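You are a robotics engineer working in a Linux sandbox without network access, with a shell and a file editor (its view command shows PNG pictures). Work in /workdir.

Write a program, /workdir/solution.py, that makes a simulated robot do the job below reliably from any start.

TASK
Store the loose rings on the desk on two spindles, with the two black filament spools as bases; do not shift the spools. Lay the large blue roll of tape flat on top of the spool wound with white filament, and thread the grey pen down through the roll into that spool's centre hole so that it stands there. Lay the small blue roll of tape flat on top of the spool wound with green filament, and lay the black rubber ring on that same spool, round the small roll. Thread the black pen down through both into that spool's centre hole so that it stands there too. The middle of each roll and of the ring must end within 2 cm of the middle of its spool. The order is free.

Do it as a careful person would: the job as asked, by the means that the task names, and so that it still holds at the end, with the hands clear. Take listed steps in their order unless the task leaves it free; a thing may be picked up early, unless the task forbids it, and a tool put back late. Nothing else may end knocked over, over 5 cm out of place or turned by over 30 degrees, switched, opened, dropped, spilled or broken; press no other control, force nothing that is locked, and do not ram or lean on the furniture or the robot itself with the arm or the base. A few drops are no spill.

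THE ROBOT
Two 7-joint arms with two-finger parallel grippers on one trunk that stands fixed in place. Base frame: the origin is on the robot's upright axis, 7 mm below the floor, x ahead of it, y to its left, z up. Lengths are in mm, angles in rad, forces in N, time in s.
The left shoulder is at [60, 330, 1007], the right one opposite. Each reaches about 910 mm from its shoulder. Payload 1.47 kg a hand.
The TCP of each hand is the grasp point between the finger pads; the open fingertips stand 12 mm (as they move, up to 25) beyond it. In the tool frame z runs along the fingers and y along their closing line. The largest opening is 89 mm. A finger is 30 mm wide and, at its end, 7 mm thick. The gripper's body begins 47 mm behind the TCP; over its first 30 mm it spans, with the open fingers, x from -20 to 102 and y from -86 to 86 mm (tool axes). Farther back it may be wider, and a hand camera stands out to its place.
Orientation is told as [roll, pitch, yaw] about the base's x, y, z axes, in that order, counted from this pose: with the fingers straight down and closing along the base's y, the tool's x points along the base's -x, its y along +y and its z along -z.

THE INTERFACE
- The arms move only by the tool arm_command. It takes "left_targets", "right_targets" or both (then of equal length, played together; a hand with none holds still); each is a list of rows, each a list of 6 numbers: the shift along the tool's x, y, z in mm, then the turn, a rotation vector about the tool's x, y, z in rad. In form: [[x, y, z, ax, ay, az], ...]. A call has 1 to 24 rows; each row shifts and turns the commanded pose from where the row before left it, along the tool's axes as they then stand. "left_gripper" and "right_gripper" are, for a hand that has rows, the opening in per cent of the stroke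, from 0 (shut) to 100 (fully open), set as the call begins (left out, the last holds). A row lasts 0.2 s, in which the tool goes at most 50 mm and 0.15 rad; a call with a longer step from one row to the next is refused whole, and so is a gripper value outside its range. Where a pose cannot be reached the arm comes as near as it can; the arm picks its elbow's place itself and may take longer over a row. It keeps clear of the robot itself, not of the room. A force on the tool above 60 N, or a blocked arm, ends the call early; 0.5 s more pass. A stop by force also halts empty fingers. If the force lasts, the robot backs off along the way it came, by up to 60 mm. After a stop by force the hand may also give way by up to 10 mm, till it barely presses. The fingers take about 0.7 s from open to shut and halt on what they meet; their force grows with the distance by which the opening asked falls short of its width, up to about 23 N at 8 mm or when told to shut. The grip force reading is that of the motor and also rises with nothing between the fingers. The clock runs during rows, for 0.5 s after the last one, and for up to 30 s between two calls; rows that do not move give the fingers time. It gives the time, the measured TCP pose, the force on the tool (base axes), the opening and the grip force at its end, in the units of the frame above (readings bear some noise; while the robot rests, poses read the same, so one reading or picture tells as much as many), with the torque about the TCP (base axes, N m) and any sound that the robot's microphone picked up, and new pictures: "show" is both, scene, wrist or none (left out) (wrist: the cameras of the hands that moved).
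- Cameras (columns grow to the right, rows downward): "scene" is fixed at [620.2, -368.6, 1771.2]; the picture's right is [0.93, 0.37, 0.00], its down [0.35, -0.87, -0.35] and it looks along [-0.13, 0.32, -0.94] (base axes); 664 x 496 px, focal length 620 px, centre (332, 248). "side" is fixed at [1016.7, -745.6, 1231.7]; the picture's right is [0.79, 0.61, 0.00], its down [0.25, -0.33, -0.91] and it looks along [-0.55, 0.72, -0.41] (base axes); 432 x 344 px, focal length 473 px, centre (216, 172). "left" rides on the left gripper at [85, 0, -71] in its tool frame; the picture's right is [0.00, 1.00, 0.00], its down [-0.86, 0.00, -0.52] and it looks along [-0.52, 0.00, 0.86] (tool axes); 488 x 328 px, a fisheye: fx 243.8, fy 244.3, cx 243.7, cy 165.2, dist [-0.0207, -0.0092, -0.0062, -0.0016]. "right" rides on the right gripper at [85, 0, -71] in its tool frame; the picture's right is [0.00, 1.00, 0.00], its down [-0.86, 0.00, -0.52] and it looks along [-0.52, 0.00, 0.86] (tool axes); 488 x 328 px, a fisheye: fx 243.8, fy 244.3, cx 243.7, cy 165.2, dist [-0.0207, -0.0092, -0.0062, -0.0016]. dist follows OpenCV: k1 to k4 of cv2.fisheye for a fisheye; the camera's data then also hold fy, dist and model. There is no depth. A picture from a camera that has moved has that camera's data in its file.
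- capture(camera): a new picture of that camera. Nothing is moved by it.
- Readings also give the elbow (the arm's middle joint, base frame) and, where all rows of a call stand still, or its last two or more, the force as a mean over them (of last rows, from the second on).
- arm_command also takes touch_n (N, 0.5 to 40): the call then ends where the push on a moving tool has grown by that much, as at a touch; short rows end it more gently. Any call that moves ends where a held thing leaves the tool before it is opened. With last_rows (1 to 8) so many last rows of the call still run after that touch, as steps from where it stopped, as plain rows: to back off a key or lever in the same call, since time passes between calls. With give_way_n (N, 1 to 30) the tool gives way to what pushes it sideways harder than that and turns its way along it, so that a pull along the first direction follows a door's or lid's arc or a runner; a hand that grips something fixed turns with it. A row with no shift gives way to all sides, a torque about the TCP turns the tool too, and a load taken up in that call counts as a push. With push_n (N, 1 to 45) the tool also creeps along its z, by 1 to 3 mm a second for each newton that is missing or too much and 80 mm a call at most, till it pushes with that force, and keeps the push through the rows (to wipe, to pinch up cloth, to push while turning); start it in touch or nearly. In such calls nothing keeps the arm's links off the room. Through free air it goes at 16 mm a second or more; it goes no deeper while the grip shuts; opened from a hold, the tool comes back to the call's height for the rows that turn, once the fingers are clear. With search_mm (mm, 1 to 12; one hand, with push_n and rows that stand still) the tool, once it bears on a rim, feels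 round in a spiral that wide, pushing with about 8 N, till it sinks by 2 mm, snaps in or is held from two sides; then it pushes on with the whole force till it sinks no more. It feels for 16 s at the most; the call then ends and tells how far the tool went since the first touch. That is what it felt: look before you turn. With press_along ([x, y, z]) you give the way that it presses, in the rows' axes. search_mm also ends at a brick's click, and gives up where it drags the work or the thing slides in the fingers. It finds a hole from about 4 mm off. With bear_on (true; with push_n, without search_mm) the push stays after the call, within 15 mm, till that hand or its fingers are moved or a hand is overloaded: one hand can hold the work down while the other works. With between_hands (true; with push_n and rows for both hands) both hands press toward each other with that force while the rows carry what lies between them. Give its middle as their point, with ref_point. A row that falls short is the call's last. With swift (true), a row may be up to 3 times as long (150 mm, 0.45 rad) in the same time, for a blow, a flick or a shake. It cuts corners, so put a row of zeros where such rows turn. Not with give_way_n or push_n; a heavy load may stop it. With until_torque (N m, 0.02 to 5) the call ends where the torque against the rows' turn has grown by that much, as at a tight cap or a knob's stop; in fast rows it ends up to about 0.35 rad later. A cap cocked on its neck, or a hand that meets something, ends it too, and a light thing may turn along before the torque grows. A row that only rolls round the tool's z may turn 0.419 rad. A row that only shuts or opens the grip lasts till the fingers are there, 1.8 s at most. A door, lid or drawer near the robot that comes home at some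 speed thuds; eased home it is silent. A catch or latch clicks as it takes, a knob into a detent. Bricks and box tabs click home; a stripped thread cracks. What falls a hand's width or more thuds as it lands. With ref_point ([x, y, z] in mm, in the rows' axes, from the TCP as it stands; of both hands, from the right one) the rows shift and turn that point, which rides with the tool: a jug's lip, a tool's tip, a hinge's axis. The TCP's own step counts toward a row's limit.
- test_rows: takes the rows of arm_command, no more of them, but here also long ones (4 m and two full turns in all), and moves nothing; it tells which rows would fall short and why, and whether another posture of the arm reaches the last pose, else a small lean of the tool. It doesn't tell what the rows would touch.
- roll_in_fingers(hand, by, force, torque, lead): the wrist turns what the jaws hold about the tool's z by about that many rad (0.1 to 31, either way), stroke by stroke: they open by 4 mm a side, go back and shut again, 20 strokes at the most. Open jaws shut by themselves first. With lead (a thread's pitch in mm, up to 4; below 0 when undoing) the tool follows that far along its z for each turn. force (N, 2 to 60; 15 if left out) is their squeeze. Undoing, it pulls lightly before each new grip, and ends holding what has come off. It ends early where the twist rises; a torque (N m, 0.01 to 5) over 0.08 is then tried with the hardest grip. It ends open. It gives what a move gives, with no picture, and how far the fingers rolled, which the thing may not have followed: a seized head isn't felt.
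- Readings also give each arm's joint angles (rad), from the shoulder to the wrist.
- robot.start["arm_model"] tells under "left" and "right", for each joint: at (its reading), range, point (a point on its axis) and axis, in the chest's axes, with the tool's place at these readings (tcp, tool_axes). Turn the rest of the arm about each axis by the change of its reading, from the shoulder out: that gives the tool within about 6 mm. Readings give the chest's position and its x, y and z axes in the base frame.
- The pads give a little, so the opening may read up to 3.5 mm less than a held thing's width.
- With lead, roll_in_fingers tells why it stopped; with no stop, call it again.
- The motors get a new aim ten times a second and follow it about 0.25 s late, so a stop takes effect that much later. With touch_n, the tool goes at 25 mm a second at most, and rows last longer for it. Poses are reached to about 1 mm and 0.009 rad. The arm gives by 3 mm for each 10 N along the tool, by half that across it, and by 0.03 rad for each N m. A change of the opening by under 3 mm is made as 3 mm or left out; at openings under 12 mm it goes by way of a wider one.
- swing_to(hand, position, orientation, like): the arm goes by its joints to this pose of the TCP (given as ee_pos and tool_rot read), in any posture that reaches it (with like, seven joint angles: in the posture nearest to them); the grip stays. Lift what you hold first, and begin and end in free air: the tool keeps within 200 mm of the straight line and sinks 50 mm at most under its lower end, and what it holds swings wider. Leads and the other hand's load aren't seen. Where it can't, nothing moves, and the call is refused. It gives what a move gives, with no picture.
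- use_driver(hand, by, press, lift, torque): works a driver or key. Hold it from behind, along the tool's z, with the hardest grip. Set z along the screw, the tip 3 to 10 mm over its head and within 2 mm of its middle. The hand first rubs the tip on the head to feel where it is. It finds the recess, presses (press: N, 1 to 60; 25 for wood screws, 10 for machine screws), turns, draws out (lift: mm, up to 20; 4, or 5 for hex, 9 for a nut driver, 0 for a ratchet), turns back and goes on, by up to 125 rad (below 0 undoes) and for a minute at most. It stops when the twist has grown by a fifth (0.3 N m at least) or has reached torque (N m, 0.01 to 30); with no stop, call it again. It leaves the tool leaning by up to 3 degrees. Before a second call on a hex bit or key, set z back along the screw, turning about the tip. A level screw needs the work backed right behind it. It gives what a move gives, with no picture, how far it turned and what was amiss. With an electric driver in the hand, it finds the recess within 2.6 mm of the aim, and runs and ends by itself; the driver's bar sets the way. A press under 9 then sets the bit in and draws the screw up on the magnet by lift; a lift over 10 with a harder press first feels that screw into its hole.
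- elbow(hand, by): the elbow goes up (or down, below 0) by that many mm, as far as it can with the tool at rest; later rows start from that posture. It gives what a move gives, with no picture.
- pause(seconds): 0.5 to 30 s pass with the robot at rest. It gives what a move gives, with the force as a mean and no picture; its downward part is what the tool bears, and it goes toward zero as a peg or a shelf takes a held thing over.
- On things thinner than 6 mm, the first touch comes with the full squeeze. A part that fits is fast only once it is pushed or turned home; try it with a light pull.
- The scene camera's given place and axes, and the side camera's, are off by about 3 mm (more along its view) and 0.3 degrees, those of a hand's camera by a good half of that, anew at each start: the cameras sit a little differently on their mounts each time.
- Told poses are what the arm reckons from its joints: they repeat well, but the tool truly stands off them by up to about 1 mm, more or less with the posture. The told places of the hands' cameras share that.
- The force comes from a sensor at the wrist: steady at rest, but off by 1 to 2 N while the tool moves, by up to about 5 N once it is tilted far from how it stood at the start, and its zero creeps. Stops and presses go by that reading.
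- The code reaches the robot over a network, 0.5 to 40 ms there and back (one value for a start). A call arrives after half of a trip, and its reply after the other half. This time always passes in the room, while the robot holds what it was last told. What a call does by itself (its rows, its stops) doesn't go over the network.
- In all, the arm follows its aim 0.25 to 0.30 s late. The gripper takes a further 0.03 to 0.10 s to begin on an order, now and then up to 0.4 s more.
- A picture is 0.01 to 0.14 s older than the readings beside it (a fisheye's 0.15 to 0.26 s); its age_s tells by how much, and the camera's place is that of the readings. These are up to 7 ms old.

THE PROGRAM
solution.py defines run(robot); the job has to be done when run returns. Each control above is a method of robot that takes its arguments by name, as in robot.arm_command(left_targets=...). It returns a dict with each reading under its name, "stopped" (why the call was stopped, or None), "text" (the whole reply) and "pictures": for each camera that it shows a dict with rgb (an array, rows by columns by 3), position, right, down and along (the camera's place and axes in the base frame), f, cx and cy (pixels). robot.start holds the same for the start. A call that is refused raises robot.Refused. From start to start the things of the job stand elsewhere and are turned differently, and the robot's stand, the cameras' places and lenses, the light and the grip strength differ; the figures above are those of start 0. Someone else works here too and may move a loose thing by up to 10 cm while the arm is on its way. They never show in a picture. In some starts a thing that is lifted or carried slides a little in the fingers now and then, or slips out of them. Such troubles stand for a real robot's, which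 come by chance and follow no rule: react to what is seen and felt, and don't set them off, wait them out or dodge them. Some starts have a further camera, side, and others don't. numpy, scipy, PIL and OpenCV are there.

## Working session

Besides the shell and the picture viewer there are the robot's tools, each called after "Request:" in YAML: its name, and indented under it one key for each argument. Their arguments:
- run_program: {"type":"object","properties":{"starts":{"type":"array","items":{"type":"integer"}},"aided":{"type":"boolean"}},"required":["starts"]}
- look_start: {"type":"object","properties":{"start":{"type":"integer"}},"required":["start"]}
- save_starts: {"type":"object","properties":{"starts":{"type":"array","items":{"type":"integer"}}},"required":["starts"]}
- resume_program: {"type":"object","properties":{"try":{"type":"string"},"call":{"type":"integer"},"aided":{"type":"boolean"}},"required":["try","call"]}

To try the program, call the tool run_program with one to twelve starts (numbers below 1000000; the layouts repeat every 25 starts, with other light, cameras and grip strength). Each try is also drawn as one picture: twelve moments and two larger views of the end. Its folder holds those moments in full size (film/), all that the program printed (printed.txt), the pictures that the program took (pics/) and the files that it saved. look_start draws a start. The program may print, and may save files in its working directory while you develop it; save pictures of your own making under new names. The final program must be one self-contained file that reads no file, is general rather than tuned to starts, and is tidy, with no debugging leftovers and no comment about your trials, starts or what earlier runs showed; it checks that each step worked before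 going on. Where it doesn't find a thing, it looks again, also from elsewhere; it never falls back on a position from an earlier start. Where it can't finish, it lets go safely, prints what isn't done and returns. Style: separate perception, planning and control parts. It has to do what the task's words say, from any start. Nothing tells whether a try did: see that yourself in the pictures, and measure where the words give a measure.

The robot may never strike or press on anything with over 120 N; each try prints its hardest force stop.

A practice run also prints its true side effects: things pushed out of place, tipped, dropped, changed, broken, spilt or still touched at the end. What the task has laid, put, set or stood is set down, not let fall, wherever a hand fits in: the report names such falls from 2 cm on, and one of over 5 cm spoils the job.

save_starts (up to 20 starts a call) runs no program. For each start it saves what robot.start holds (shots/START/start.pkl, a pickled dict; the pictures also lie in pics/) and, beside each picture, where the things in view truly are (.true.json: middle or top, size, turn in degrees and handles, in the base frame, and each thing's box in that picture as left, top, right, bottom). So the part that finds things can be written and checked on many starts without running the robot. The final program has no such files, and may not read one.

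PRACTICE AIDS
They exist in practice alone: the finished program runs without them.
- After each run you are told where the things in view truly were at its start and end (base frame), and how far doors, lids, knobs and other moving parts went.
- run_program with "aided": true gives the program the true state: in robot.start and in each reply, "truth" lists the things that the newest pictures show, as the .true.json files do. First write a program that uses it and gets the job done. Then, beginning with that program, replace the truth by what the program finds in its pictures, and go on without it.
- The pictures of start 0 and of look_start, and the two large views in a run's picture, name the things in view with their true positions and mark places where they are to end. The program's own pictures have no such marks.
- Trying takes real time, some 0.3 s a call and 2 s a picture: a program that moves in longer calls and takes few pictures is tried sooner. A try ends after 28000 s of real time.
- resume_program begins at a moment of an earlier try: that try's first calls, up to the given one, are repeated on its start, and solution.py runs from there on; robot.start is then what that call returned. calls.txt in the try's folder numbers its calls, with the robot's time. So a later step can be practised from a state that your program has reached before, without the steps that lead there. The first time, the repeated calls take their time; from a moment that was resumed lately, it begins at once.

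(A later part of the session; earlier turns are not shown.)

```bash
cd /workdir && cat src/0_model.py src/1_perception.py | head -520
```

```text
"""Stores two rolls of tape and a rubber ring on two filament spools, with a pen as each spindle.

The parts, in order: the model of the workplace, perception, planning, control and the job.
Lengths are in mm and angles in rad; a pose is a 4 x 4 matrix in the base frame.
"""
from contextlib import suppress
from dataclasses import dataclass, field, replace
from functools import lru_cache
from itertools import product

import cv2
import numpy as np
from scipy import ndimage
from scipy.spatial.distance import cdist
from scipy.spatial.transform import Rotation

# ======================================================================================
# Model of the workplace
# ======================================================================================

HANDS = ("left", "right")
UP = np.array([0.0, 0.0, 1.0])
LEVEL = np.array([1.0, 1.0, 0.0])
TCP = np.zeros(3)
FINGERS_DOWN = np.diag([-1.0, 1.0, -1.0])
FULL_OPENING = 89.0
FINGER_WIDTH = 30.0
CAMERA_PLACE = np.array([85.0, 0.0, -71.0])


@dataclass(frozen=True)
class Shape:
    """A round body: the radii of its bore and its outside, its length, its edges' radius."""
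    inner: float
    outer: float
    length: float
    rounding: float = 0.0


WHITE_SPOOL, GREEN_SPOOL = "white spool", "green spool"
LARGE_ROLL, SMALL_ROLL, RING = "large roll", "small roll", "rubber ring"
GREY_PEN, BLACK_PEN, TOY = "grey pen", "black pen", "red toy"
SPOOLS = (WHITE_SPOOL, GREEN_SPOOL)
ROLLS = (LARGE_ROLL, SMALL_ROLL)
PENS = (GREY_PEN, BLACK_PEN)
SPOOL_SHAPE = Shape(15.5, 59.5, 40.0)
PEN_SHAPE = Shape(0.0, 4.6, 140.0)
SHAPES = {
    WHITE_SPOOL: SPOOL_SHAPE, GREEN_SPOOL: SPOOL_SHAPE, GREY_PEN: PEN_SHAPE, BLACK_PEN: PEN_SHAPE,
    LARGE_ROLL: Shape(38.0, 56.0, 25.0), SMALL_ROLL: Shape(17.0, 31.0, 19.0),
    RING: Shape(49.4, 68.6, 19.2, 9.6), TOY: Shape(0.0, 30.0, 54.0),
}
# What goes on which spool, in working order: the pens come last, as they stand in the way.
BASE_OF = {SMALL_ROLL: GREEN_SPOOL, RING: GREEN_SPOOL, LARGE_ROLL: WHITE_SPOOL,
           BLACK_PEN: GREEN_SPOOL, GREY_PEN: WHITE_SPOOL}
CENTRED = 15.0
# The share by which a grip shortens the rubber ring along the closing line.
RING_SQUASH = 0.08

USUAL_DESK_HEIGHT = 740.0
DESK_DEPTH = 550.0
WORK_AREA_LENGTH = 500.0
# Keep-out boxes round the fittings, in the frame of the desk as it is found in the pictures:
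# along the desk from its free end, forward from its back edge, up from its top.
KEEP_OUT = {
    "wall": ((-3000, -3000, -800), (3000, -12, 2000)),
    "clothes": ((-3000, -100, 150), (-240, 45, 2000)),
    "keyboard": ((508, 335, 0), (850, 475, 20)),
    "computer": ((512, 70, 0), (670, 210, 55)),
    "monitor": ((580, 110, 50), (1300, 230, 520)),
    "chair back": ((520, 780, -800), (1400, 1500, 400)),
}


class Setback(Exception):
    """A step did not work out; the job looks again and may try anew."""


class Slip(Setback):
    """A thing has left the fingers or no longer sits well in them."""


def unit(vectors):
    return vectors / np.maximum(np.linalg.norm(vectors, axis=-1, keepdims=True), 1e-9)


def turn(axis, angle):
    """The rotation matrix about a unit axis; several angles give several matrices."""
    x, y, z = axis
    cross = np.array([[0.0, -z, y], [z, 0.0, -x], [-y, x, 0.0]])
    angle = np.asarray(angle, float)[..., None, None]
    return np.eye(3) + np.sin(angle) * cross + (1 - np.cos(angle)) * (cross @ cross)


def angle_between(a, b):
    return float(np.arccos(np.clip(a @ b, -1.0, 1.0)))


def least_turn(a, b):
    """The smallest rotation that lays one axis along another, whichever way they point."""
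    b = b if a @ b >= 0 else -b
    return turn(unit(np.cross(a, b)), angle_between(a, b))


def level_distance(a, b):
    return np.linalg.norm((a - b) * LEVEL, axis=-1)


def across(axis):
    """Two unit vectors that are square to the axis and to each other."""
    first = unit(np.cross(axis, [0.0, 1.0, 0.0] if abs(axis[2]) > 0.7 else UP))
    return first, np.cross(axis, first)


def spokes(axis, count):
    """Unit vectors spread evenly round an axis."""
    first, second = across(axis)
    angles = np.arange(count)[:, None] * 2 * np.pi / count
    return np.cos(angles) * first + np.sin(angles) * second


def make_pose(rotation, position):
    pose = np.zeros(np.shape(rotation)[:-2] + (4, 4))
    pose[..., :3, :3], pose[..., :3, 3], pose[..., 3, 3] = rotation, position, 1.0
    return pose


def shifted(pose, shift):
    return make_pose(pose[..., :3, :3], pose[..., :3, 3] + shift)


def apply(pose, points):
    """Carries points (N x 3) out of a pose's frame; several poses give several sets."""
    return points @ np.swapaxes(pose[..., :3, :3], -1, -2) + pose[..., None, :3, 3]


def pose_step(start, end):
    """The shift and the rotation vector that lead from one pose to another, in the first's axes."""
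    step = np.linalg.inv(start) @ end
    return step[:3, 3], Rotation.from_matrix(step[:3, :3]).as_rotvec()


def straight_line(start, end, stride, twist, pivot=TCP, eased=False):
    """Poses from start (left out) to end, in steps of at most stride mm of the pivot and twist rad."""
    to_pivot, from_pivot = make_pose(np.eye(3), pivot), make_pose(np.eye(3), -pivot)
    shift, spin = pose_step(start @ to_pivot, end @ to_pivot)
    steps = max(np.linalg.norm(shift) / stride, np.linalg.norm(spin) / twist)
    rows = np.arange(max(1, int(np.ceil(steps))) + 2 * eased) + 1
    paces = np.minimum(np.minimum(rows, rows[::-1]), 3 if eased else 1)
    share = np.cumsum(paces)[:, None] / paces.sum()
    return start @ to_pivot @ make_pose(Rotation.from_rotvec(share * spin).as_matrix(), share * shift) @ from_pivot


@dataclass(frozen=True, eq=False)
class Thing:
    """A thing at a place. A held or standing pen's axis points from its foot to its head."""
    name: str
    centre: np.ndarray
    axis: np.ndarray

    @property
    def shape(self):
        return SHAPES[self.name]

    @property
    def top(self):
        return self.centre + self.axis * self.shape.length / 2

    @property
    def foot(self):
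        return self.centre - self.axis * self.shape.length / 2

    @property
    def tilt(self):
        return float(np.arccos(min(1.0, abs(self.axis[2]))))

    @property
    def is_upright_pen(self):
        return self.name in PENS and self.tilt < 0.75

    @property
    def is_leaning_pen(self):
        return self.is_upright_pen and self.tilt > 0.15

    def moved(self, pose):
        return Thing(self.name, pose[:3, :3] @ self.centre + pose[:3, 3], pose[:3, :3] @ self.axis)

    def laid_on(self, spot):
        """The thing lying flat with its middle over a spot."""
        if self.name in PENS:
            return Thing(self.name, spot + UP * self.shape.outer, unit(self.axis * LEVEL))
        return Thing(self.name, spot + UP * self.shape.length / 2, UP)

    def distance(self, points):
        """The distance of points from the surface, below zero inside."""
        shape, offset = self.shape, points - self.centre
        height = offset @ self.axis
        radius = np.sqrt(np.maximum(np.einsum("...i,...i", offset, offset) - height ** 2, 0.0))
        sideways = radius - shape.outer
        if shape.inner:
            sideways = np.maximum(sideways, shape.inner - radius)
        a, b = sideways + shape.rounding, np.abs(height) - shape.length / 2 + shape.rounding
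        outside = np.hypot(np.maximum(a, 0.0), np.maximum(b, 0.0))
        return outside + np.minimum(np.maximum(a, b), 0.0) - shape.rounding

    def balls(self):
        """Centres and radii of balls that fill the thing."""
        shape = self.shape
        if not shape.inner:
            return np.linspace(self.foot, self.top, 24), np.full(24, shape.outer)
        centres = self.centre + spokes(self.axis, 24) * (shape.inner + shape.outer) / 2
        return centres, np.full(24, shape.length / 2)

    def takes_place_of(self, others, within=6.0):
        return any((other.distance(self.balls()[0]) < within).mean() > 0.4 for other in others)

    def gap(self, other):
        centres, radii = self.balls()
        return (other.distance(centres) - radii).min()

    def rests_on(self, spool):
        return level_distance(self.centre, spool.centre) < spool.shape.outer and self.centre[2] > spool.top[2]


@dataclass
class Desk:
    """The desk top: the back corner of its free end, and its axes (rows: along, forward, up)."""
    corner: np.ndarray
    axes: np.ndarray

    @property
    def height(self):
        return self.corner[2]

    def from_base(self, points):
        return (points - self.corner) @ self.axes.T

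    def to_base(self, points):
        return np.asarray(points, float) @ self.axes + self.corner

    def inset(self, points):
        """How far inside the top's edges points lie."""
        along, forward, _ = np.moveaxis(self.from_base(points), -1, 0)
        return np.minimum(along, np.minimum(forward, DESK_DEPTH - forward))

    def distance(self, points):
        return points[..., 2] - self.height

    def below(self, point):
        return point * LEVEL + UP * self.height

    def fitting_distances(self, points):
        """How far outside each of the keep-out boxes points lie."""
        local = self.from_base(points)
        for low, high in KEEP_OUT.values():
            along, forward, up = np.moveaxis(np.maximum(np.subtract(low, local), np.subtract(local, high)), -1, 0)
            yield np.maximum(np.maximum(along, forward), up)

    def bears(self, thing):
        """Whether a thing lies flat on the desk, rather than on or against another thing."""
        return thing.name in SPOOLS or thing.centre[2] < thing.laid_on(self.corner).centre[2] + 3.5

    def quarters(self):
        """The middles of the work area's quarters."""
        shares = np.array([0.25, 0.75])
        return self.to_base(list(product(shares * WORK_AREA_LENGTH, shares * DESK_DEPTH, [0.0])))


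@dataclass
class World:
    """What is known of the workplace at the moment; a thing that is held or lost is not in it."""
    desk: Desk
    things: dict = field(default_factory=dict)

    def note(self, thing):
        self.things[thing.name] = thing

    def forget(self, name):
        self.things.pop(name, None)

    def others(self, *names):
        return [thing for name, thing in self.things.items() if name not in names]

    def set_desk_height(self, height):
        rise = UP * (height - self.desk.height)
        self.desk.corner = self.desk.corner + rise
        for thing in self.others():
            self.note(replace(thing, centre=thing.centre + rise))

    def goal(self, name):
        """The thing as it is to end."""
        spool = self.things[BASE_OF[name]]
        rest = spool.foot if name in PENS else spool.top
        return Thing(name, rest + UP * SHAPES[name].length / 2, UP)

    def spindle_poses(self, name):
        """The ways in which a pen can rest in its spool's hole: upright, or leaning to any side."""
        goal, spool = self.goal(name), self.things[BASE_OF[name]]
        axes = unit(UP + 0.5 * spokes(UP, 12))
        return [goal, *(Thing(name, spool.centre + (goal.centre - spool.centre)[2] * axis, axis) for axis in axes)]

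    def stack(self, spool):
        """A spool and what is on it."""
        return [self.things[spool], *(thing for thing in self.others(spool) if thing.rests_on(self.things[spool]))]

    def base_under(self, thing):
        """The name of the spool that a thing rests on, or None."""
        return next((spool.name for spool in self.others() if spool.name in SPOOLS and thing.rests_on(spool)), None)

    def surface(self, spots):
        """Spots on the desk, each raised onto the flat thing that covers it."""
        heights = [np.where(thing.distance(spots * LEVEL + thing.centre * UP) < 0.0, thing.top[2], self.desk.height)
                   for thing in self.others(RING, TOY, *PENS)]
        return spots * LEVEL + UP * np.max(heights, 0)[..., None]

    def could_have_fallen_so(self, thing):
        """Whether a thing's middle is over what it touches, and it is neither sunk in that nor merely its twin."""
        others = self.others(thing.name)
        twins = [other for other in others if other.shape == thing.shape]
        centres, radii = thing.balls()
        contacts = centres[np.min([support.distance(centres) for support in (self.desk, *others)], 0) < radii + 8.0]
        is_borne = len(contacts) > 0 and ((contacts - thing.centre) @ spokes(UP, 16).T).max(0).min() > -12.0
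        is_sunk = thing.gap(self.desk) < -8.0 or thing.takes_place_of(others, 1.5)
        return is_borne and not is_sunk and not thing.takes_place_of(twins)

    def is_stored(self, name):
        thing, spool = self.things.get(name), self.things.get(BASE_OF[name])
        if not (thing and spool):
            return False
        if name in PENS:
            return thing.is_upright_pen and thing.distance(spool.top) < spool.shape.inner
        return thing.rests_on(spool) and thing.tilt < 0.1 and level_distance(thing.centre, spool.centre) < CENTRED


def fingertip_reach(opening):
    """How far the fingertips stand beyond the TCP: they swing on links of 55 mm."""
    return float(np.sqrt(55.0 ** 2 - (opening / 2 - 9.0) ** 2) - 30.0)


@lru_cache(maxsize=None)
def hand_balls(opening):
    """The hand's outline in the tool frame: centres, radii, and which belong to the fingers."""
    half, tip = opening / 2, fingertip_reach(opening)
    profile = ((0, 0), (7, 0), (7, 6), (12, 12), (12, 22), (13, 33), (16, 45))
    fingers = [(x, side * (half + out), tip - back, 0.0)
               for side, x, (out, back) in product((-1, 1), np.linspace(-15, 15, 5), profile)]
    knuckles = ((half + 20, tip - 55), (half + 28, tip - 62), (48 + 0.34 * opening, -34 - 0.32 * opening))
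    rest = [(x, side * y, z, 8.0) for side, x, (y, z) in product((-1, 1), (-6, 6), knuckles)]
    for z, depth in zip(np.linspace(-57, -141, 7), np.linspace(19, 29, 7)):
        rest += [(x, y, z, 11.0) for x, y in product((-depth, depth), np.linspace(-42, 42, 7))]
        rest += [(0.0, y, z, 12.0) for y in (-42, 0, 42)]
    rest += [(-54, y, z, 7.0) for y, z in product((-12, 0, 12), np.linspace(-80, -116, 4))]
    rest += [(92, 0, -81, 21.0), (70, 0, -95, 10.0), (52, 0, -107, 10.0)]
    rest += [(0, 0, z, 52.0) for z in (-165, -205, -245)]
    balls = np.array(fingers + rest, float)
    return balls[:, :3], balls[:, 3], np.arange(len(balls)) < len(fingers)


def lowest_fingertip(pose, opening):
    centres, _, is_finger = hand_balls(opening)
    tips = apply(pose, centres[is_finger])
    return tips[tips[:, 2].argmin()]


# ======================================================================================
# Perception
# ======================================================================================

# Tones are mixes of log red, green and blue: lightness, warmth and greenness.
TONE_MIX = np.array([[1 / 3, 1 / 3, 1 / 3], [1.0, 0.0, -1.0], [-0.5, 1.0, -0.5]], np.float32)
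FISHEYE_FIELD = 1.0
CORE_THICKNESS = 3.0
MAP_CELL = 2.0
FAINT, LIKELY, FAIR, SURE = 0.45, 0.6, 0.68, 0.88
SPINDLE_IN_SIGHT = 8.0
BLACK_SHADE = -0.42


def ramp(values, low, high):
    return np.clip((values - low) / (high - low), 0.0, 1.0)


def sample(image, pixels):
    """The image's values at pixels (N x 2 or M x N x 2), zero outside it."""
    grid = pixels.reshape(-1, *pixels.shape[-2:]).astype(np.float32)
    return cv2.remap(image, grid, None, cv2.INTER_LINEAR).reshape(pixels.shape[:-1] + image.shape[2:])


class View:
    """A picture and its camera."""

    def __init__(self, picture):
        self.eye = np.array(picture["position"], float)
        self.axes = np.array([picture["right"], picture["down"], picture["along"]], float)
        self.focal = np.array([picture["f"], picture.get("fy", picture["f"])])
        self.middle = np.array([picture["cx"], picture["cy"]])
        self.distortion = [*picture["dist"][::-1], 1.0] if picture.get("model") == "fisheye" else None
        rgb = picture["rgb"].astype(np.float32)
        self.tones = np.log(cv2.GaussianBlur(rgb, (0, 0), 0.8) + 6.0) @ TONE_MIX.T
        self.usable = self._usable_part(rgb.shape[:2])
        self.coarse_edges, self.fine_edges = (self._edge_tensor(rgb, blur) for blur in (1.8, 0.9))

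    def _usable_part(self, size):
        usable = np.pad(np.ones(np.subtract(size, 4), np.float32), 2)
        if self.distortion:
            offsets = (np.moveaxis(np.indices(size)[::-1], 0, -1) - self.middle) / self.focal
            usable[np.linalg.norm(offsets, axis=-1) > np.polyval(self.distortion, FISHEYE_FIELD)] = 0.0
        return usable

    def _edge_tensor(self, rgb, blur):
        """Products of the colours' slopes (xx, xy, yy), in units of the picture's grain."""
        down, right = np.gradient(np.log(cv2.GaussianBlur(rgb, (0, 0), blur) + 40.0), axis=(0, 1))
        slopes = [slope @ (TONE_MIX.T * np.float32([1.0, 0.9, 0.6])) for slope in (right, down)]
        tensor = np.stack([(slopes[i] * slopes[j]).sum(-1) for i, j in ((0, 0), (0, 1), (1, 1))], -1)
        grain = np.median((tensor[..., 0] + tensor[..., 2])[self.usable > 0])
        return tensor / np.float32(max(grain, (0.005 / blur) ** 2))

    def project(self, points):
        local = (points - self.eye) @ self.axes.T
        if self.distortion:
            radius = np.maximum(np.hypot(local[..., 0], local[..., 1]), 1e-6)
            angle = np.minimum(np.arctan2(radius, local[..., 2]), 1.3)
            scale = angle * np.polyval(self.distortion, angle ** 2) / radius
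        else:
            scale = 1 / np.maximum(local[..., 2], 1.0)
        return local[..., :2] * scale[..., None] * self.focal + self.middle

    def shows(self, points, things=()):
        """Which points are in the picture and not hidden behind one of the things."""
        shown = sample(self.usable, self.project(points)) > 0.99
        if things:
            rays = points + np.geomspace(2.0, 170.0, 30)[:, None, None] * unit(self.eye - points)
            for thing in things:
                shown &= thing.distance(rays).min(0) > -0.6
        return shown

    def normals(self, points, directions):
        """The normals, in the picture, of lines that run through the points in these directions."""
        return unit(self.project(points + directions) - self.project(points)) @ [[0, 1], [-1, 0]]

    def tones_at(self, points):
        return sample(self.tones, self.project(points))

    def edge_support(self, points, normals, coarse=False):
        """From 0 to 1, how clearly edges run through the points, square to the normals in the picture."""
        xx, xy, yy = np.moveaxis(sample(self.coarse_edges if coarse else self.fine_edges, self.project(points)), -1, 0)
        x, y = np.moveaxis(normals, -1, 0)
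        crosswise = np.maximum(xx * x * x + 2 * xy * x * y + yy * y * y, 0.0)
        strength = np.maximum(np.sqrt(crosswise) - np.sqrt(np.maximum(xx + yy - crosswise, 0.0)), 0.0)
        return strength / (strength + 5.0)


class HandCamera:
    """Makes views of a hand camera's pictures, in which the fingertips tell how it sits on its mount."""

    # The ends of a fingertip's edges: across the finger, outward from its pad, forward from its end.
    FINGERTIP_EDGES = np.array([
        [(15, 2.8, -1.7), (15, 6.2, -1.7)], [(15, 7.2, -2), (15, 7.2, -17)],
        [(15, 8, -19.5), (15, 10, -19.5)], [(15, 10.9, -22), (15, 10.9, -38)],
        [(-12, 0, -2), (12, 0, -2)], [(-14.2, 0, -4), (-14.2, 0, -30)]])

    def __init__(self):
        self.offsets = []

    def view(self, picture, tool_pose, opening):
        view = View(picture)
        offset, support = self._offset(view, tool_pose, opening)
        if support > 0.38:
            self.offsets.append(offset)
        if self.offsets:
            view.eye += tool_pose[:3, :3] @ np.median(self.offsets, 0)
        self._leave_out_hand(view, tool_pose, opening)
        return view

    def _offset(self, view, tool_pose, opening):
        """The camera's offset from its told place, in the tool frame, and how well the picture bears it out."""
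        edges = self.FINGERTIP_EDGES + [0.0, opening / 2, fingertip_reach(opening)]
        starts, ends = np.moveaxis(apply(tool_pose, np.concatenate([edges, edges * [1, -1, 1]])), 1, 0)
        points = np.concatenate(np.linspace(starts, ends, 6))
        normals = view.normals(points, np.tile(unit(ends - starts), (6, 1)))
        best = np.zeros(3)
        for step in (1.2, 0.3):
            trials = best + step * np.array(list(product(range(-5, 6), repeat=3)))
            support = view.edge_support(points - (trials @ tool_pose[:3, :3].T)[:, None], normals, step > 1).mean(1)
            best = trials[np.argmax(support - 0.0005 * (trials ** 2).sum(1))]
        return best, support.max()

    @staticmethod
    def _leave_out_hand(view, tool_pose, opening):
        centres, radii, is_finger = hand_balls(round(opening))
        for side in (-1, 1):
            own = (side * centres[:, 1] >= 0) & (centres[:, 2] > CAMERA_PLACE[2] + 5.0)
            for part in (own & is_finger, own & (centres[:, 2] < 0.0)):
                rim = centres[part, None] + radii[part, None, None] * spokes(UP, 8)
                pixels = view.project(apply(tool_pose, rim.reshape(-1, 3)))
                cv2.fillConvexPoly(view.usable, cv2.convexHull(pixels.round().astype(np.int32)), 0.0)
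        view.usable = cv2.erode(view.usable, np.ones((7, 7)))


def find_desk(view, height):
    """The desk is warmer and lighter than its surroundings, along two long edges and its free end."""
    ahead, leftward = np.meshgrid(np.arange(-200.0, 1400.0, 3.0), np.arange(-1100.0, 1100.0, 3.0), indexing="ij")
    points = np.dstack([ahead, leftward, np.full(ahead.shape, height)])
    woodiness = ndimage.gaussian_filter(view.tones_at(points) @ [0.3, 1.05, -0.7], 1.0)
    slopes = np.dstack(np.gradient(woodiness))
    steepness = np.linalg.norm(slopes, axis=-1)
    chosen = (steepness > 0.012) & ndimage.binary_erosion(view.shows(points), iterations=4)
    places, inward = points[chosen][:, :2], slopes[chosen] / (steepness[chosen, None] + 0.015)
    offsets = np.arange(-1800.0, 1800.0, 2.0)

    def votes(normal, sign=1.0, among=True):
        weights = np.clip(sign * inward @ normal, 0.0, 1.0) ** 4 * among
        counts = np.bincount(((places @ normal - offsets[0]) / 2.0 + 0.5).astype(int), weights, len(offsets))
        return np.sqrt(ndimage.gaussian_filter1d(counts, 1.2))

    def frame(heading):
        along = np.array([np.cos(heading), np.sin(heading)])
        forward = np.array([along[1], -along[0]])
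        front_votes = np.roll(ndimage.maximum_filter1d(votes(forward, -1.0), 15), -int(DESK_DEPTH / 2.0))
        sides = votes(forward) * front_votes
```

```bash
cd /workdir && sed -n 158,569p src/1_perception.py
```

```text
        sides = votes(forward) * front_votes
        back = offsets[sides.argmax()]
        inset = DESK_DEPTH / 2 - np.abs(places @ forward - back - DESK_DEPTH / 2)
        ends = votes(along, among=inset > 0)
        end = offsets[ends.argmax()]
        edge_run = (places @ along - end)[(np.abs(inset) < 12) & (np.abs(inward @ forward) > 0.6)]
        stops_there = (np.abs(edge_run - 150) < 150).sum() / ((np.abs(edge_run) < 300).sum() + 1)
        desk = Desk(np.r_[along * end + forward * back, height], np.array([[*along, 0.0], [*forward, 0.0], UP]))
        return sides.max() * ends.max() * stops_there, desk

    rough = max(np.radians(np.arange(0.0, 360.0, 0.8)), key=lambda heading: frame(heading)[0])
    return max(map(frame, rough + np.radians(np.arange(-0.8, 0.9, 0.2))), key=lambda found: found[0])[1]


def map_points(desk, height):
    """The points of a level grid over the work area and its surroundings."""
    along, forward = np.meshgrid(np.arange(-90.0, WORK_AREA_LENGTH + 190.0, MAP_CELL),
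                                 np.arange(-90.0, DESK_DEPTH + 90.0, MAP_CELL), indexing="ij")
    return desk.to_base(np.dstack([along, forward, np.full(along.shape, height)]))


def peaks(desk, scores, points, count):
    """The cells of a map, over the work area, that score highest, each higher than those round it."""
    in_area = (desk.inset(points) > -8.0) & (desk.from_base(points)[..., 0] < WORK_AREA_LENGTH + 60.0)
    in_area &= np.min(list(desk.fitting_distances(points)), 0) > 0.0
    scores = ndimage.gaussian_filter(scores, 0.7) * in_area
    cells = np.argwhere((scores > 0.25) & (scores == ndimage.maximum_filter(scores, 11)))
    return sorted(map(tuple, cells), key=lambda cell: -scores[cell])[:count]


def outline(thing, eye):
    """Points on a thing's edges as they appear from the eye, and the edges' directions there."""
    shape = thing.shape
    if thing.name in PENS:
        side = unit(np.cross(thing.axis, eye - thing.centre))
        towards = np.cross(side, thing.axis)
        points = [np.linspace(thing.foot, thing.top, 36) + sign * shape.outer * side for sign in (-1, 1)]
        for end in (thing.foot, thing.top):
            bulge = -np.sign((eye - end) @ (end - thing.centre)) * 0.55 * shape.outer * towards
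            points.append(end + bulge + np.linspace(-2.0, 2.0, 6)[:, None] * side)
        return np.concatenate(points), np.repeat([thing.axis, side], [72, 12], axis=0)
    outward = spokes(thing.axis, 48)
    tangents = np.cross(thing.axis, outward)
    if shape.rounding:
        core = thing.centre + outward * (shape.inner + shape.outer) / 2
        circles = [core + sign * shape.rounding * unit(np.cross(tangents, eye - core)) for sign in (-1, 1)]
    else:
        bore = shape.inner + CORE_THICKNESS * (thing.name in ROLLS)
        circles = [thing.top + shape.outer * outward, thing.foot + shape.outer * outward, thing.top + bore * outward]
    return np.concatenate(circles), np.tile(tangents, (len(circles), 1))


def face(thing, eye):
    """Points well within a thing's outline, on the surface that is turned to the eye."""
    shape = thing.shape
    if thing.name in PENS:
        side = unit(np.cross(thing.axis, eye - thing.centre))
        return np.linspace(thing.foot, thing.top, 38)[1:-1] + shape.outer * np.cross(side, thing.axis)
    circle = spokes(thing.axis, 36) * (shape.inner + shape.outer + CORE_THICKNESS * (thing.name in ROLLS)) / 2
    if shape.rounding:
        return thing.centre + circle + shape.rounding * unit(eye - thing.centre - circle)
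    return thing.top + circle


@dataclass(frozen=True)
class Sighting:
    """A thing as a picture shows it: the shares of it that are in view, that have edges, that have its colour."""
    thing: Thing
    motion: np.ndarray
    in_view: float
    edges: float
    colour: float

    @property
    def quality(self):
        return self.edges * ramp(self.colour, -0.2, 0.6) * min(1.0, self.in_view / 0.4)


def fit(sights, things, shift, twist=(0.0, 0.0, 0.0), frame=None, hiding=(), squash=0.0):
    """Moves the things as one until their outlines lie on the pictures' edges.

    Shift and twist say how far off they may be along and about the frame's axes, squash by what
    share they may be shortened along its y. The search draws motions at random, each round
    from the spread of the best ones of the round before.
    """
    frame = make_pose(np.eye(3), things[0].centre) if frame is None else frame
    leeway, random = np.r_[shift, twist, squash / 2], np.random.default_rng(0)

    def motion(steps, rigid=False):
        steps = steps * leeway
        local = make_pose(Rotation.from_rotvec(steps[..., 3:6]).as_matrix(), steps[..., :3])
        if not rigid:
            local[..., 1, :] *= 1.0 - squash - steps[..., 6:]
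        return frame @ local @ np.linalg.inv(frame)

    mean, trials = np.zeros(7), random.standard_normal((900, 7)) * (leeway > 0)
    for stage in range(12):
        current = motion(mean, rigid=True)
        moved, changes = [thing.moved(current) for thing in things], motion(trials) @ np.linalg.inv(current)
        support, colours = map(np.hstack, zip(*(sight.evidence(moved, hiding, changes, stage < 3) for sight in sights)))
        if support.shape[1] < 12 or not colours.size:
            return Sighting(moved[0], current, 0.0, 0.0, 0.0)
        best = trials[np.argsort(0.003 * (trials ** 2).sum(1) - support.mean(1) - 0.25 * colours.mean(1))[:20]]
        mean = best.mean(0)
        trials = np.r_[[mean], best, mean + 0.3 * random.standard_normal((200, 20)) @ (best - mean)]
    return Sighting(moved[0], current, support.shape[1] / 84, ramp(support[0], 0.15, 0.35).mean(), colours[0].mean())


def refit(sights, things, leeway, hiding, rise=1.5):
    """Fits things that rest where they are thought to, give or take the leeway."""
    thing = things[0]
    twist = 0.008 * leeway if thing.name in PENS else 0.0
    sighting = fit(sights, things, (leeway, leeway, rise), (0.0, 0.0, twist), hiding=hiding)
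    settling = make_pose(np.eye(3), UP * (thing.centre - sighting.thing.centre))
    return replace(sighting, thing=sighting.thing.moved(settling), motion=settling @ sighting.motion)


def fit_perched(guess, sight, sights, known):
    """Fits a thing that one of the sights shows where the guess lies, but that may lie higher and at a slant."""
    thing = refit([sight], [guess], 3.0, ()).thing
    thing = replace(thing, centre=thing.centre + 35.0 * unit(sight.view.eye - thing.centre))
    for slide, rise, lean, hiding in ((0.3, 28.0, 0.35, ()), (1.5, 9.0, 0.15, ()), (1.5, 3.0, 0.04, known)):
        ray = unit(sight.view.eye - thing.centre)
        if thing.name in PENS:
            side = unit(np.cross(ray, thing.axis))
            axes = (thing.axis, side, np.cross(thing.axis, side))
            shift, twist = (3.0 if hiding else 25.0, slide, rise), (0.0, lean, slide / 70)
        else:
            axes = (*across(ray), ray)
            shift, twist = (rise / 3, rise / 3, rise), (lean, lean, 0.0)
        sighting = fit(sights, [thing], shift, twist, make_pose(np.transpose(axes), thing.centre), hiding)
        thing = sighting.thing
    return sighting


class Sight:
    """Finds and measures things in one view, telling their colours by the desk's."""

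    def __init__(self, view, desk):
        self.view, self.desk = view, desk
        spots = desk.to_base(list(product(np.arange(20, 1100, 12), np.arange(20, DESK_DEPTH - 20, 12), [0])))
        wood = view.tones_at(spots)[view.shows(spots)]
        if len(wood) < 10:
            raise Setback("the desk is not in view")
        light, warmth, green = np.moveaxis(view.tones - np.median(wood[wood[:, 1] >= np.median(wood[:, 1])], 0), -1, 0)
        self.blue = ramp(-warmth, 0.6, 0.85)
        self.red = ramp(np.maximum(warmth, warmth / 2 - green), 0.2, 0.4)
        darkness = np.maximum(ndimage.grey_closing(light, 13), 0.0) - light
        self.drab = np.maximum(ramp(-warmth, 0.15, 0.33), ramp(darkness, 0.5, 0.9)) * ramp(warmth, -1.15, -0.9)
        self.unlike_wood = -warmth - 0.35 * light

    def _colour_map(self, name):
        return self.blue if name in ROLLS else self.red if name == TOY else self.drab

    def evidence(self, things, hiding, motions, coarse):
        """For each motion of the things, the support for the edges that show and the match of their faces' colours."""
        view, hiding = self.view, [*things, *hiding]
        points, directions = map(np.concatenate, zip(*(outline(thing, view.eye) for thing in things)))
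        support = view.edge_support(apply(motions, points), view.normals(points, directions), coarse)
        colours = []
        for thing in things:
            spots = face(thing, view.eye)
            matches = sample(self._colour_map(thing.name), view.project(apply(motions, spots)))
            colours.append(matches[:, view.shows(spots, hiding)])
        return support[:, view.shows(points, hiding)], np.hstack(colours)

    def guesses(self, name):
        return self._pen_guesses(name) if name in PENS else self._round_guesses(name)

    def search(self, name, known):
        """Sightings of what may be a thing that lies on the desk, clear of the known ones."""
        sightings = [refit([self], [guess], 7.0 if name in SPOOLS else 4.0, known)
                     for guess in self.guesses(name) if not guess.takes_place_of(known)]
        return [sighting for sighting in sightings if not sighting.thing.takes_place_of(known)]

    def toy(self):
        return next(iter(self._round_guesses(TOY)), None)

    def _plan_view(self, image, height):
        """The points of a level map, the image there, and where that is known."""
        points = map_points(self.desk, height)
        return points, sample(image, self.view.project(points)), self.view.shows(points)

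    def _round_guesses(self, name, count=4):
        """Places where a round thing may lie flat on the desk."""
        shape = SHAPES[name]
        widest = shape.length / 2 if name in (RING, TOY) else shape.length
        points, colour, known = self._plan_view(self._colour_map(name), widest)
        steps = np.arange(-40, 41) * MAP_CELL
        radius = np.hypot(*np.meshgrid(steps, steps))
        bore = 0.0 if name in SPOOLS else shape.inner
        body = (radius >= bore) & (radius <= shape.outer)
        margin = ~body & (radius >= bore - 10.0) & (radius <= shape.outer + 10.0)
        template = body / body.sum() - 0.8 * margin / margin.sum()
        scores = cv2.filter2D(np.where(known, colour, 0.3).astype(np.float32), -1, template)
        return [Thing(name, points[cell] + UP * (shape.length / 2 - widest), UP)
                for cell in peaks(self.desk, scores, points, count)]

    def _pen_guesses(self, name, count=8):
        """Places where a pen may lie on the desk: stripes that stand out from both their sides."""
        points, image, known = self._plan_view(self.unlike_wood, PEN_SHAPE.outer)
        drab = sample(self.drab, self.view.project(points))
        known = ndimage.binary_erosion(known, iterations=4)
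        known &= self.desk.from_base(points)[..., 1] > 6.0
        doubt = np.where(known & (self.desk.inset(points) > 8.0), 0.0, 0.25).astype(np.float32)
        cells = np.moveaxis(np.indices(image.shape)[::-1], 0, -1)
        offsets = np.moveaxis(np.indices((73, 73)) - 36, 0, -1) * MAP_CELL
        headings, scores = np.radians(np.arange(0, 180, 3)), []
        for heading in headings:
            along, side = np.array([[np.cos(heading), np.sin(heading)], [-np.sin(heading), np.cos(heading)]])
            flanks = [sample(image, cells + sign * side[::-1] * 9.0 / MAP_CELL) for sign in (-1, 1)]
            contrast = np.maximum(image - np.maximum(*flanks), (np.minimum(*flanks) - image) * drab)
            line = ramp(-np.abs(offsets @ side), -2.5, 0.0) * (np.abs(offsets @ along) < PEN_SHAPE.length / 2)
            scores.append(cv2.filter2D(np.maximum(ramp(contrast, 0.04, 0.28) * known, doubt), -1, line / line.sum()))
        best = headings[np.argmax(scores, 0)]
        return [Thing(name, points[cell], np.array([np.cos(best[cell]), np.sin(best[cell]), 0.0]) @ self.desk.axes)
                for cell in peaks(self.desk, np.max(scores, 0) - 0.1, points, count)]

    def _pen_marks(self, spots, axes):
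        """How much pen shows per mm at spots on these axes.

        A piece counts where it has an edge on both sides; blue or wood in its place counts against it.
        """
        view = self.view
        flanks, normals = np.cross(axes, unit(view.eye - spots)), view.normals(spots, axes)
        side = PEN_SHAPE.outer * unit(flanks)
        edges = np.minimum(view.edge_support(spots - side, normals), view.edge_support(spots + side, normals))
        pixels = view.project(spots)
        marks = (ramp(edges, 0.15, 0.35) - 2.0 * (1.0 - sample(self.drab, pixels))) * sample(view.usable, pixels)
        return marks * np.linalg.norm(flanks, axis=-1)

    def standing_pen_scores(self, feet):
        """For each point of a map, how much speaks for a pen that stands on its end there."""
        return np.mean([self._pen_marks(feet + UP * height, UP) for height in np.linspace(10.0, 130.0, 9)], 0)

    def spindle_length(self, spool):
        """The length of pen that clearly stands out of a spool's hole, however it leans."""
        side = unit(np.cross(UP, self.view.eye - spool.top))
        trials = np.array(list(product(np.linspace(-12, 12, 25), np.linspace(-0.5, 0.5, 71), (-0.3, 0.0, 0.3))))
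        shift, sideways, forward = trials.T[..., None, None]
        axes = unit(UP + sideways * side + forward * np.cross(side, UP))
        spots = spool.top + shift * side + np.arange(15.0, 90.0, 3.0)[:, None] * axes
        return 3.0 * float(self._pen_marks(spots, axes).sum(1).max())

    def lightness(self, pen):
        """How light a pen is against the desk beside it, at the points along it that show."""
        spots = face(pen, self.view.eye)
        side = 11.0 * unit(np.cross(pen.axis, self.view.eye - pen.centre))
        beside = np.maximum(self.view.tones_at(spots + side), self.view.tones_at(spots - side))
        return (self.view.tones_at(spots) - beside)[self.view.shows(spots), 0]

    def greenness(self, spool):
        """How much greener than its flange a spool's winding is, on the side that faces the camera."""
        outward = spokes(UP, 120)
        outward = outward[outward @ unit((self.view.eye - spool.centre) * LEVEL) > 0.75]
        spots = np.concatenate([spool.foot + 54.0 * outward + UP * height for height in range(6, 26, 2)])
        flange = self.view.tones_at(face(spool, self.view.eye))
        return float(np.percentile(self.view.tones_at(spots)[:, 2], 70) - np.median(flange[:, 2]))


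def shade(pen, sights):
    """How light a pen is against the desk."""
    values = np.concatenate([sight.lightness(pen) for sight in sights])
    return np.percentile(values, 40) if len(values) else 0.0


class Tracker:
    """Keeps the world up to date with what the pictures show."""

    def __init__(self, world):
        self.world = world
        self.pen_shades = {}
        self.knows_spools = False

    def _accept(self, sighting):
        """Notes a sighting if it is good enough; less is asked of a thing that has no bare desk round it."""
        if sighting.quality < (FAIR if self.world.desk.bears(sighting.thing) else FAINT):
            return False
        self.world.note(sighting.thing)
        return True

    def confirm(self, sight, name, leeway=8.0):
        """Measures a thing where it is thought to be. Tells whether it is there."""
        thing = self.world.things[name]
        if name in PENS and self.world.is_stored(name) and not thing.is_leaning_pen:
            return sight.spindle_length(self.world.things[BASE_OF[name]]) > SPINDLE_IN_SIGHT
        return self._accept(refit([sight], [thing], leeway, self.world.others(name)))

    def _spindle_sightings(self, sights, name):
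        """Sightings of a pen in its spool's hole, the upright one first."""
        hole = make_pose(np.eye(3), self.world.things[BASE_OF[name]].centre)
        return [fit(sights, [guess], (2.5, 2.5, 1.0), 0.1 * guess.is_leaning_pen * LEVEL, hole, self.world.others(name))
                for guess in self.world.spindle_poses(name)]

    def measure_lean(self, sights, name):
        """Notes how a stored pen stands, from sights from several sides. Tells whether they clearly show it."""
        best = max(self._spindle_sightings(sights, name),
                   key=lambda sighting: sighting.quality - 0.1 * (sighting.thing.tilt > 0.0))
        return best.quality > LIKELY and self._accept(best)

    def confirm_stack(self, sight, spool, held=()):
        """Measures a spool with the rings on it. As these hide it, a small shift counts only if it is bare."""
        stack = [thing for thing in self.world.stack(spool) if thing.name not in PENS]
        sighting = refit([sight], stack, 4.0, [*self.world.others(*(thing.name for thing in stack)), *held])
        shift = level_distance(sighting.thing.centre, stack[0].centre)
        if sighting.quality > FAIR and (len(stack) == 1 or shift > 7.0):
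            for thing in stack:
                self.world.note(thing.moved(sighting.motion))
        return sighting

    def confirm_neighbours(self, sight, name):
        """Measures the loose things that lie near a thing."""
        centre = self.world.things[name].centre
        for thing in self.world.others(name, TOY, *SPOOLS):
            if thing.distance(centre) < 130.0 and not self.world.is_stored(thing.name):
                self.confirm(sight, thing.name, 5.0)

    def locate(self, sight, name):
        """Finds a thing where it was, or elsewhere on the desk. Tells whether it did."""
        known, last = self.world.others(name), self.world.things.get(name)
        sightings = [refit([sight], [last], 6.0, known)] if last else []
        if not last or sightings[0].quality < (SURE if self.world.desk.bears(last) else FAINT):
            sightings += sight.search(name, known)
        return self._take_best(sightings, sight)

    def pinpoint(self, sights, name, place):
        """Finds a thing however it lies or stands, in sights of a place from several sides. Tells whether it did."""
        world, known = self.world, self.world.others(name)
        guesses = [(guess, sight) for sight in sights for guess in sight.guesses(name)[:4]]
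        sightings = [refit(sights, [guess], 6.0, known, rise=4.0) for guess, _ in guesses]
        if name == RING:
            guesses += [(world.goal(name), sight) for sight in sights]
        if name not in SPOOLS:
            sightings += [fit_perched(guess, sight, sights, known) for guess, sight in guesses]
        if name in PENS:
            sightings += self._standing_sightings(sights, name) + self._spindle_sightings(sights, name)
        likely = [sighting for sighting in sightings if sighting.in_view > 1.9 and sighting.quality > LIKELY
                  and level_distance(sighting.thing.centre, place) < 240.0
                  and world.could_have_fallen_so(sighting.thing)]
        return self._take_best(likely, *sights)

    def _standing_sightings(self, sights, name):
        """Sightings of what may be a pen that has landed on its end."""
        desk = self.world.desk
        feet = self.world.surface(map_points(desk, 0.0))
        scores = sum(sight.standing_pen_scores(feet) for sight in sights)
        guesses = [Thing(name, feet[cell] + UP * PEN_SHAPE.length / 2, UP) for cell in peaks(desk, scores, feet, 4)]
        return [refit(sights, [guess], 1.5, self.world.others(name)) for guess in guesses]

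    def _take_best(self, sightings, *sights):
        """Notes the best of the sightings if it is good enough. Tells whether it was."""
        desk = self.world.desk
        best = max((sighting for sighting in sightings if not self._is_missing_twin(sighting.thing, sights)),
                   key=lambda sighting: sighting.quality, default=None)
        if best is None or not self._accept(best):
            return False
        if desk.bears(best.thing):
            self.world.note(best.thing.laid_on(desk.below(best.thing.centre)))
            if best.thing.name in PENS:
                self._tell_pens_apart(best.thing, sights)
        return True

    def _is_missing_twin(self, thing, sights):
        """Whether what lies on the desk has the shade of the other pen, while that one's place is not known."""
        if thing.name not in PENS or any(other.name in PENS for other in self.world.others(thing.name)):
            return False
        return self.world.desk.bears(thing) and (shade(thing, sights) < BLACK_SHADE) != (thing.name == BLACK_PEN)

    def _tell_pens_apart(self, pen, sights):
        """Notes how light a pen is and, while both lie on the desk, makes the darker one the black pen."""
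        shades, world = self.pen_shades, self.world
        shades[pen.name] = shade(pen, sights)
        lying = [thing for thing in world.others() if thing.name in shades and world.desk.bears(thing)]
        if len(lying) == 2 and shades[BLACK_PEN] > shades[GREY_PEN]:
            shades[BLACK_PEN], shades[GREY_PEN] = shades[GREY_PEN], shades[BLACK_PEN]
            for thing, twin in zip(lying, lying[::-1]):
                world.note(replace(thing, name=twin.name))

    def identify_spools(self, sights):
        """Takes the desk's height and the filaments' colours from a slanting sight of each spool."""
        rough = [self.world.things[name] for name in SPOOLS]
        sightings = [fit([sight], [spool], (6.0, 6.0, 6.0), hiding=self.world.others(spool.name))
                     for sight, spool in zip(sights, rough)]
        if min(sighting.quality for sighting in sightings) < FAIR:
            raise Setback("the spools are not where they seemed to be")
        spools = [sighting.thing for sighting in sightings]
        shades = [sight.greenness(spool) for sight, spool in zip(sights, spools)]
        if np.ptp(shades) < 0.12:
            raise Setback("the spools look alike from here")
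        self.world.set_desk_height(np.mean([spool.foot[2] for spool in spools]))
        for name, index in zip((WHITE_SPOOL, GREEN_SPOOL), np.argsort(shades)):
            self.world.note(self.world.things[name].laid_on(self.world.desk.below(spools[index].centre)))
        self.knows_spools = True

    def _stands_out(self, point, view):
        """Whether a point is in view with none of the things close behind it."""
        ray = point + np.arange(0.0, 200.0, 10.0)[:, None] * unit(point - view.eye)
        return view.shows(ray)[0] and all(thing.distance(ray).min() > 15.0 for thing in self.world.others())

    def seat(self, sight, held, tool_pose):
        """How a held thing sits in the fingers now, in the tool frame; the same one unless it clearly moved."""
        if held.name in PENS and not self._stands_out(held.moved(tool_pose).foot, sight.view):
            return held
        shift, twist, clearly = (((0.0, 1.5, 0.0), (0.0, 0.1, 0.0), 3.3) if held.name in PENS
                                 else ((2.0, 1.5, 2.0), (0.03, 0.05, 0.03), 4.5))
        sighting = fit([sight], [held.moved(tool_pose)], shift, twist, tool_pose, self.world.others(held.name),
                       RING_SQUASH * (held.name == RING))
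        seen = sighting.thing.moved(np.linalg.inv(tool_pose))
        swing = angle_between(seen.axis, held.axis)
        if sighting.quality < FAINT or swing > 0.3:
            raise Slip(f"the {held.name} is askew in the fingers")
        return seen if max(np.linalg.norm(seen.foot - held.foot), swing * held.shape.outer) > clearly else held
```

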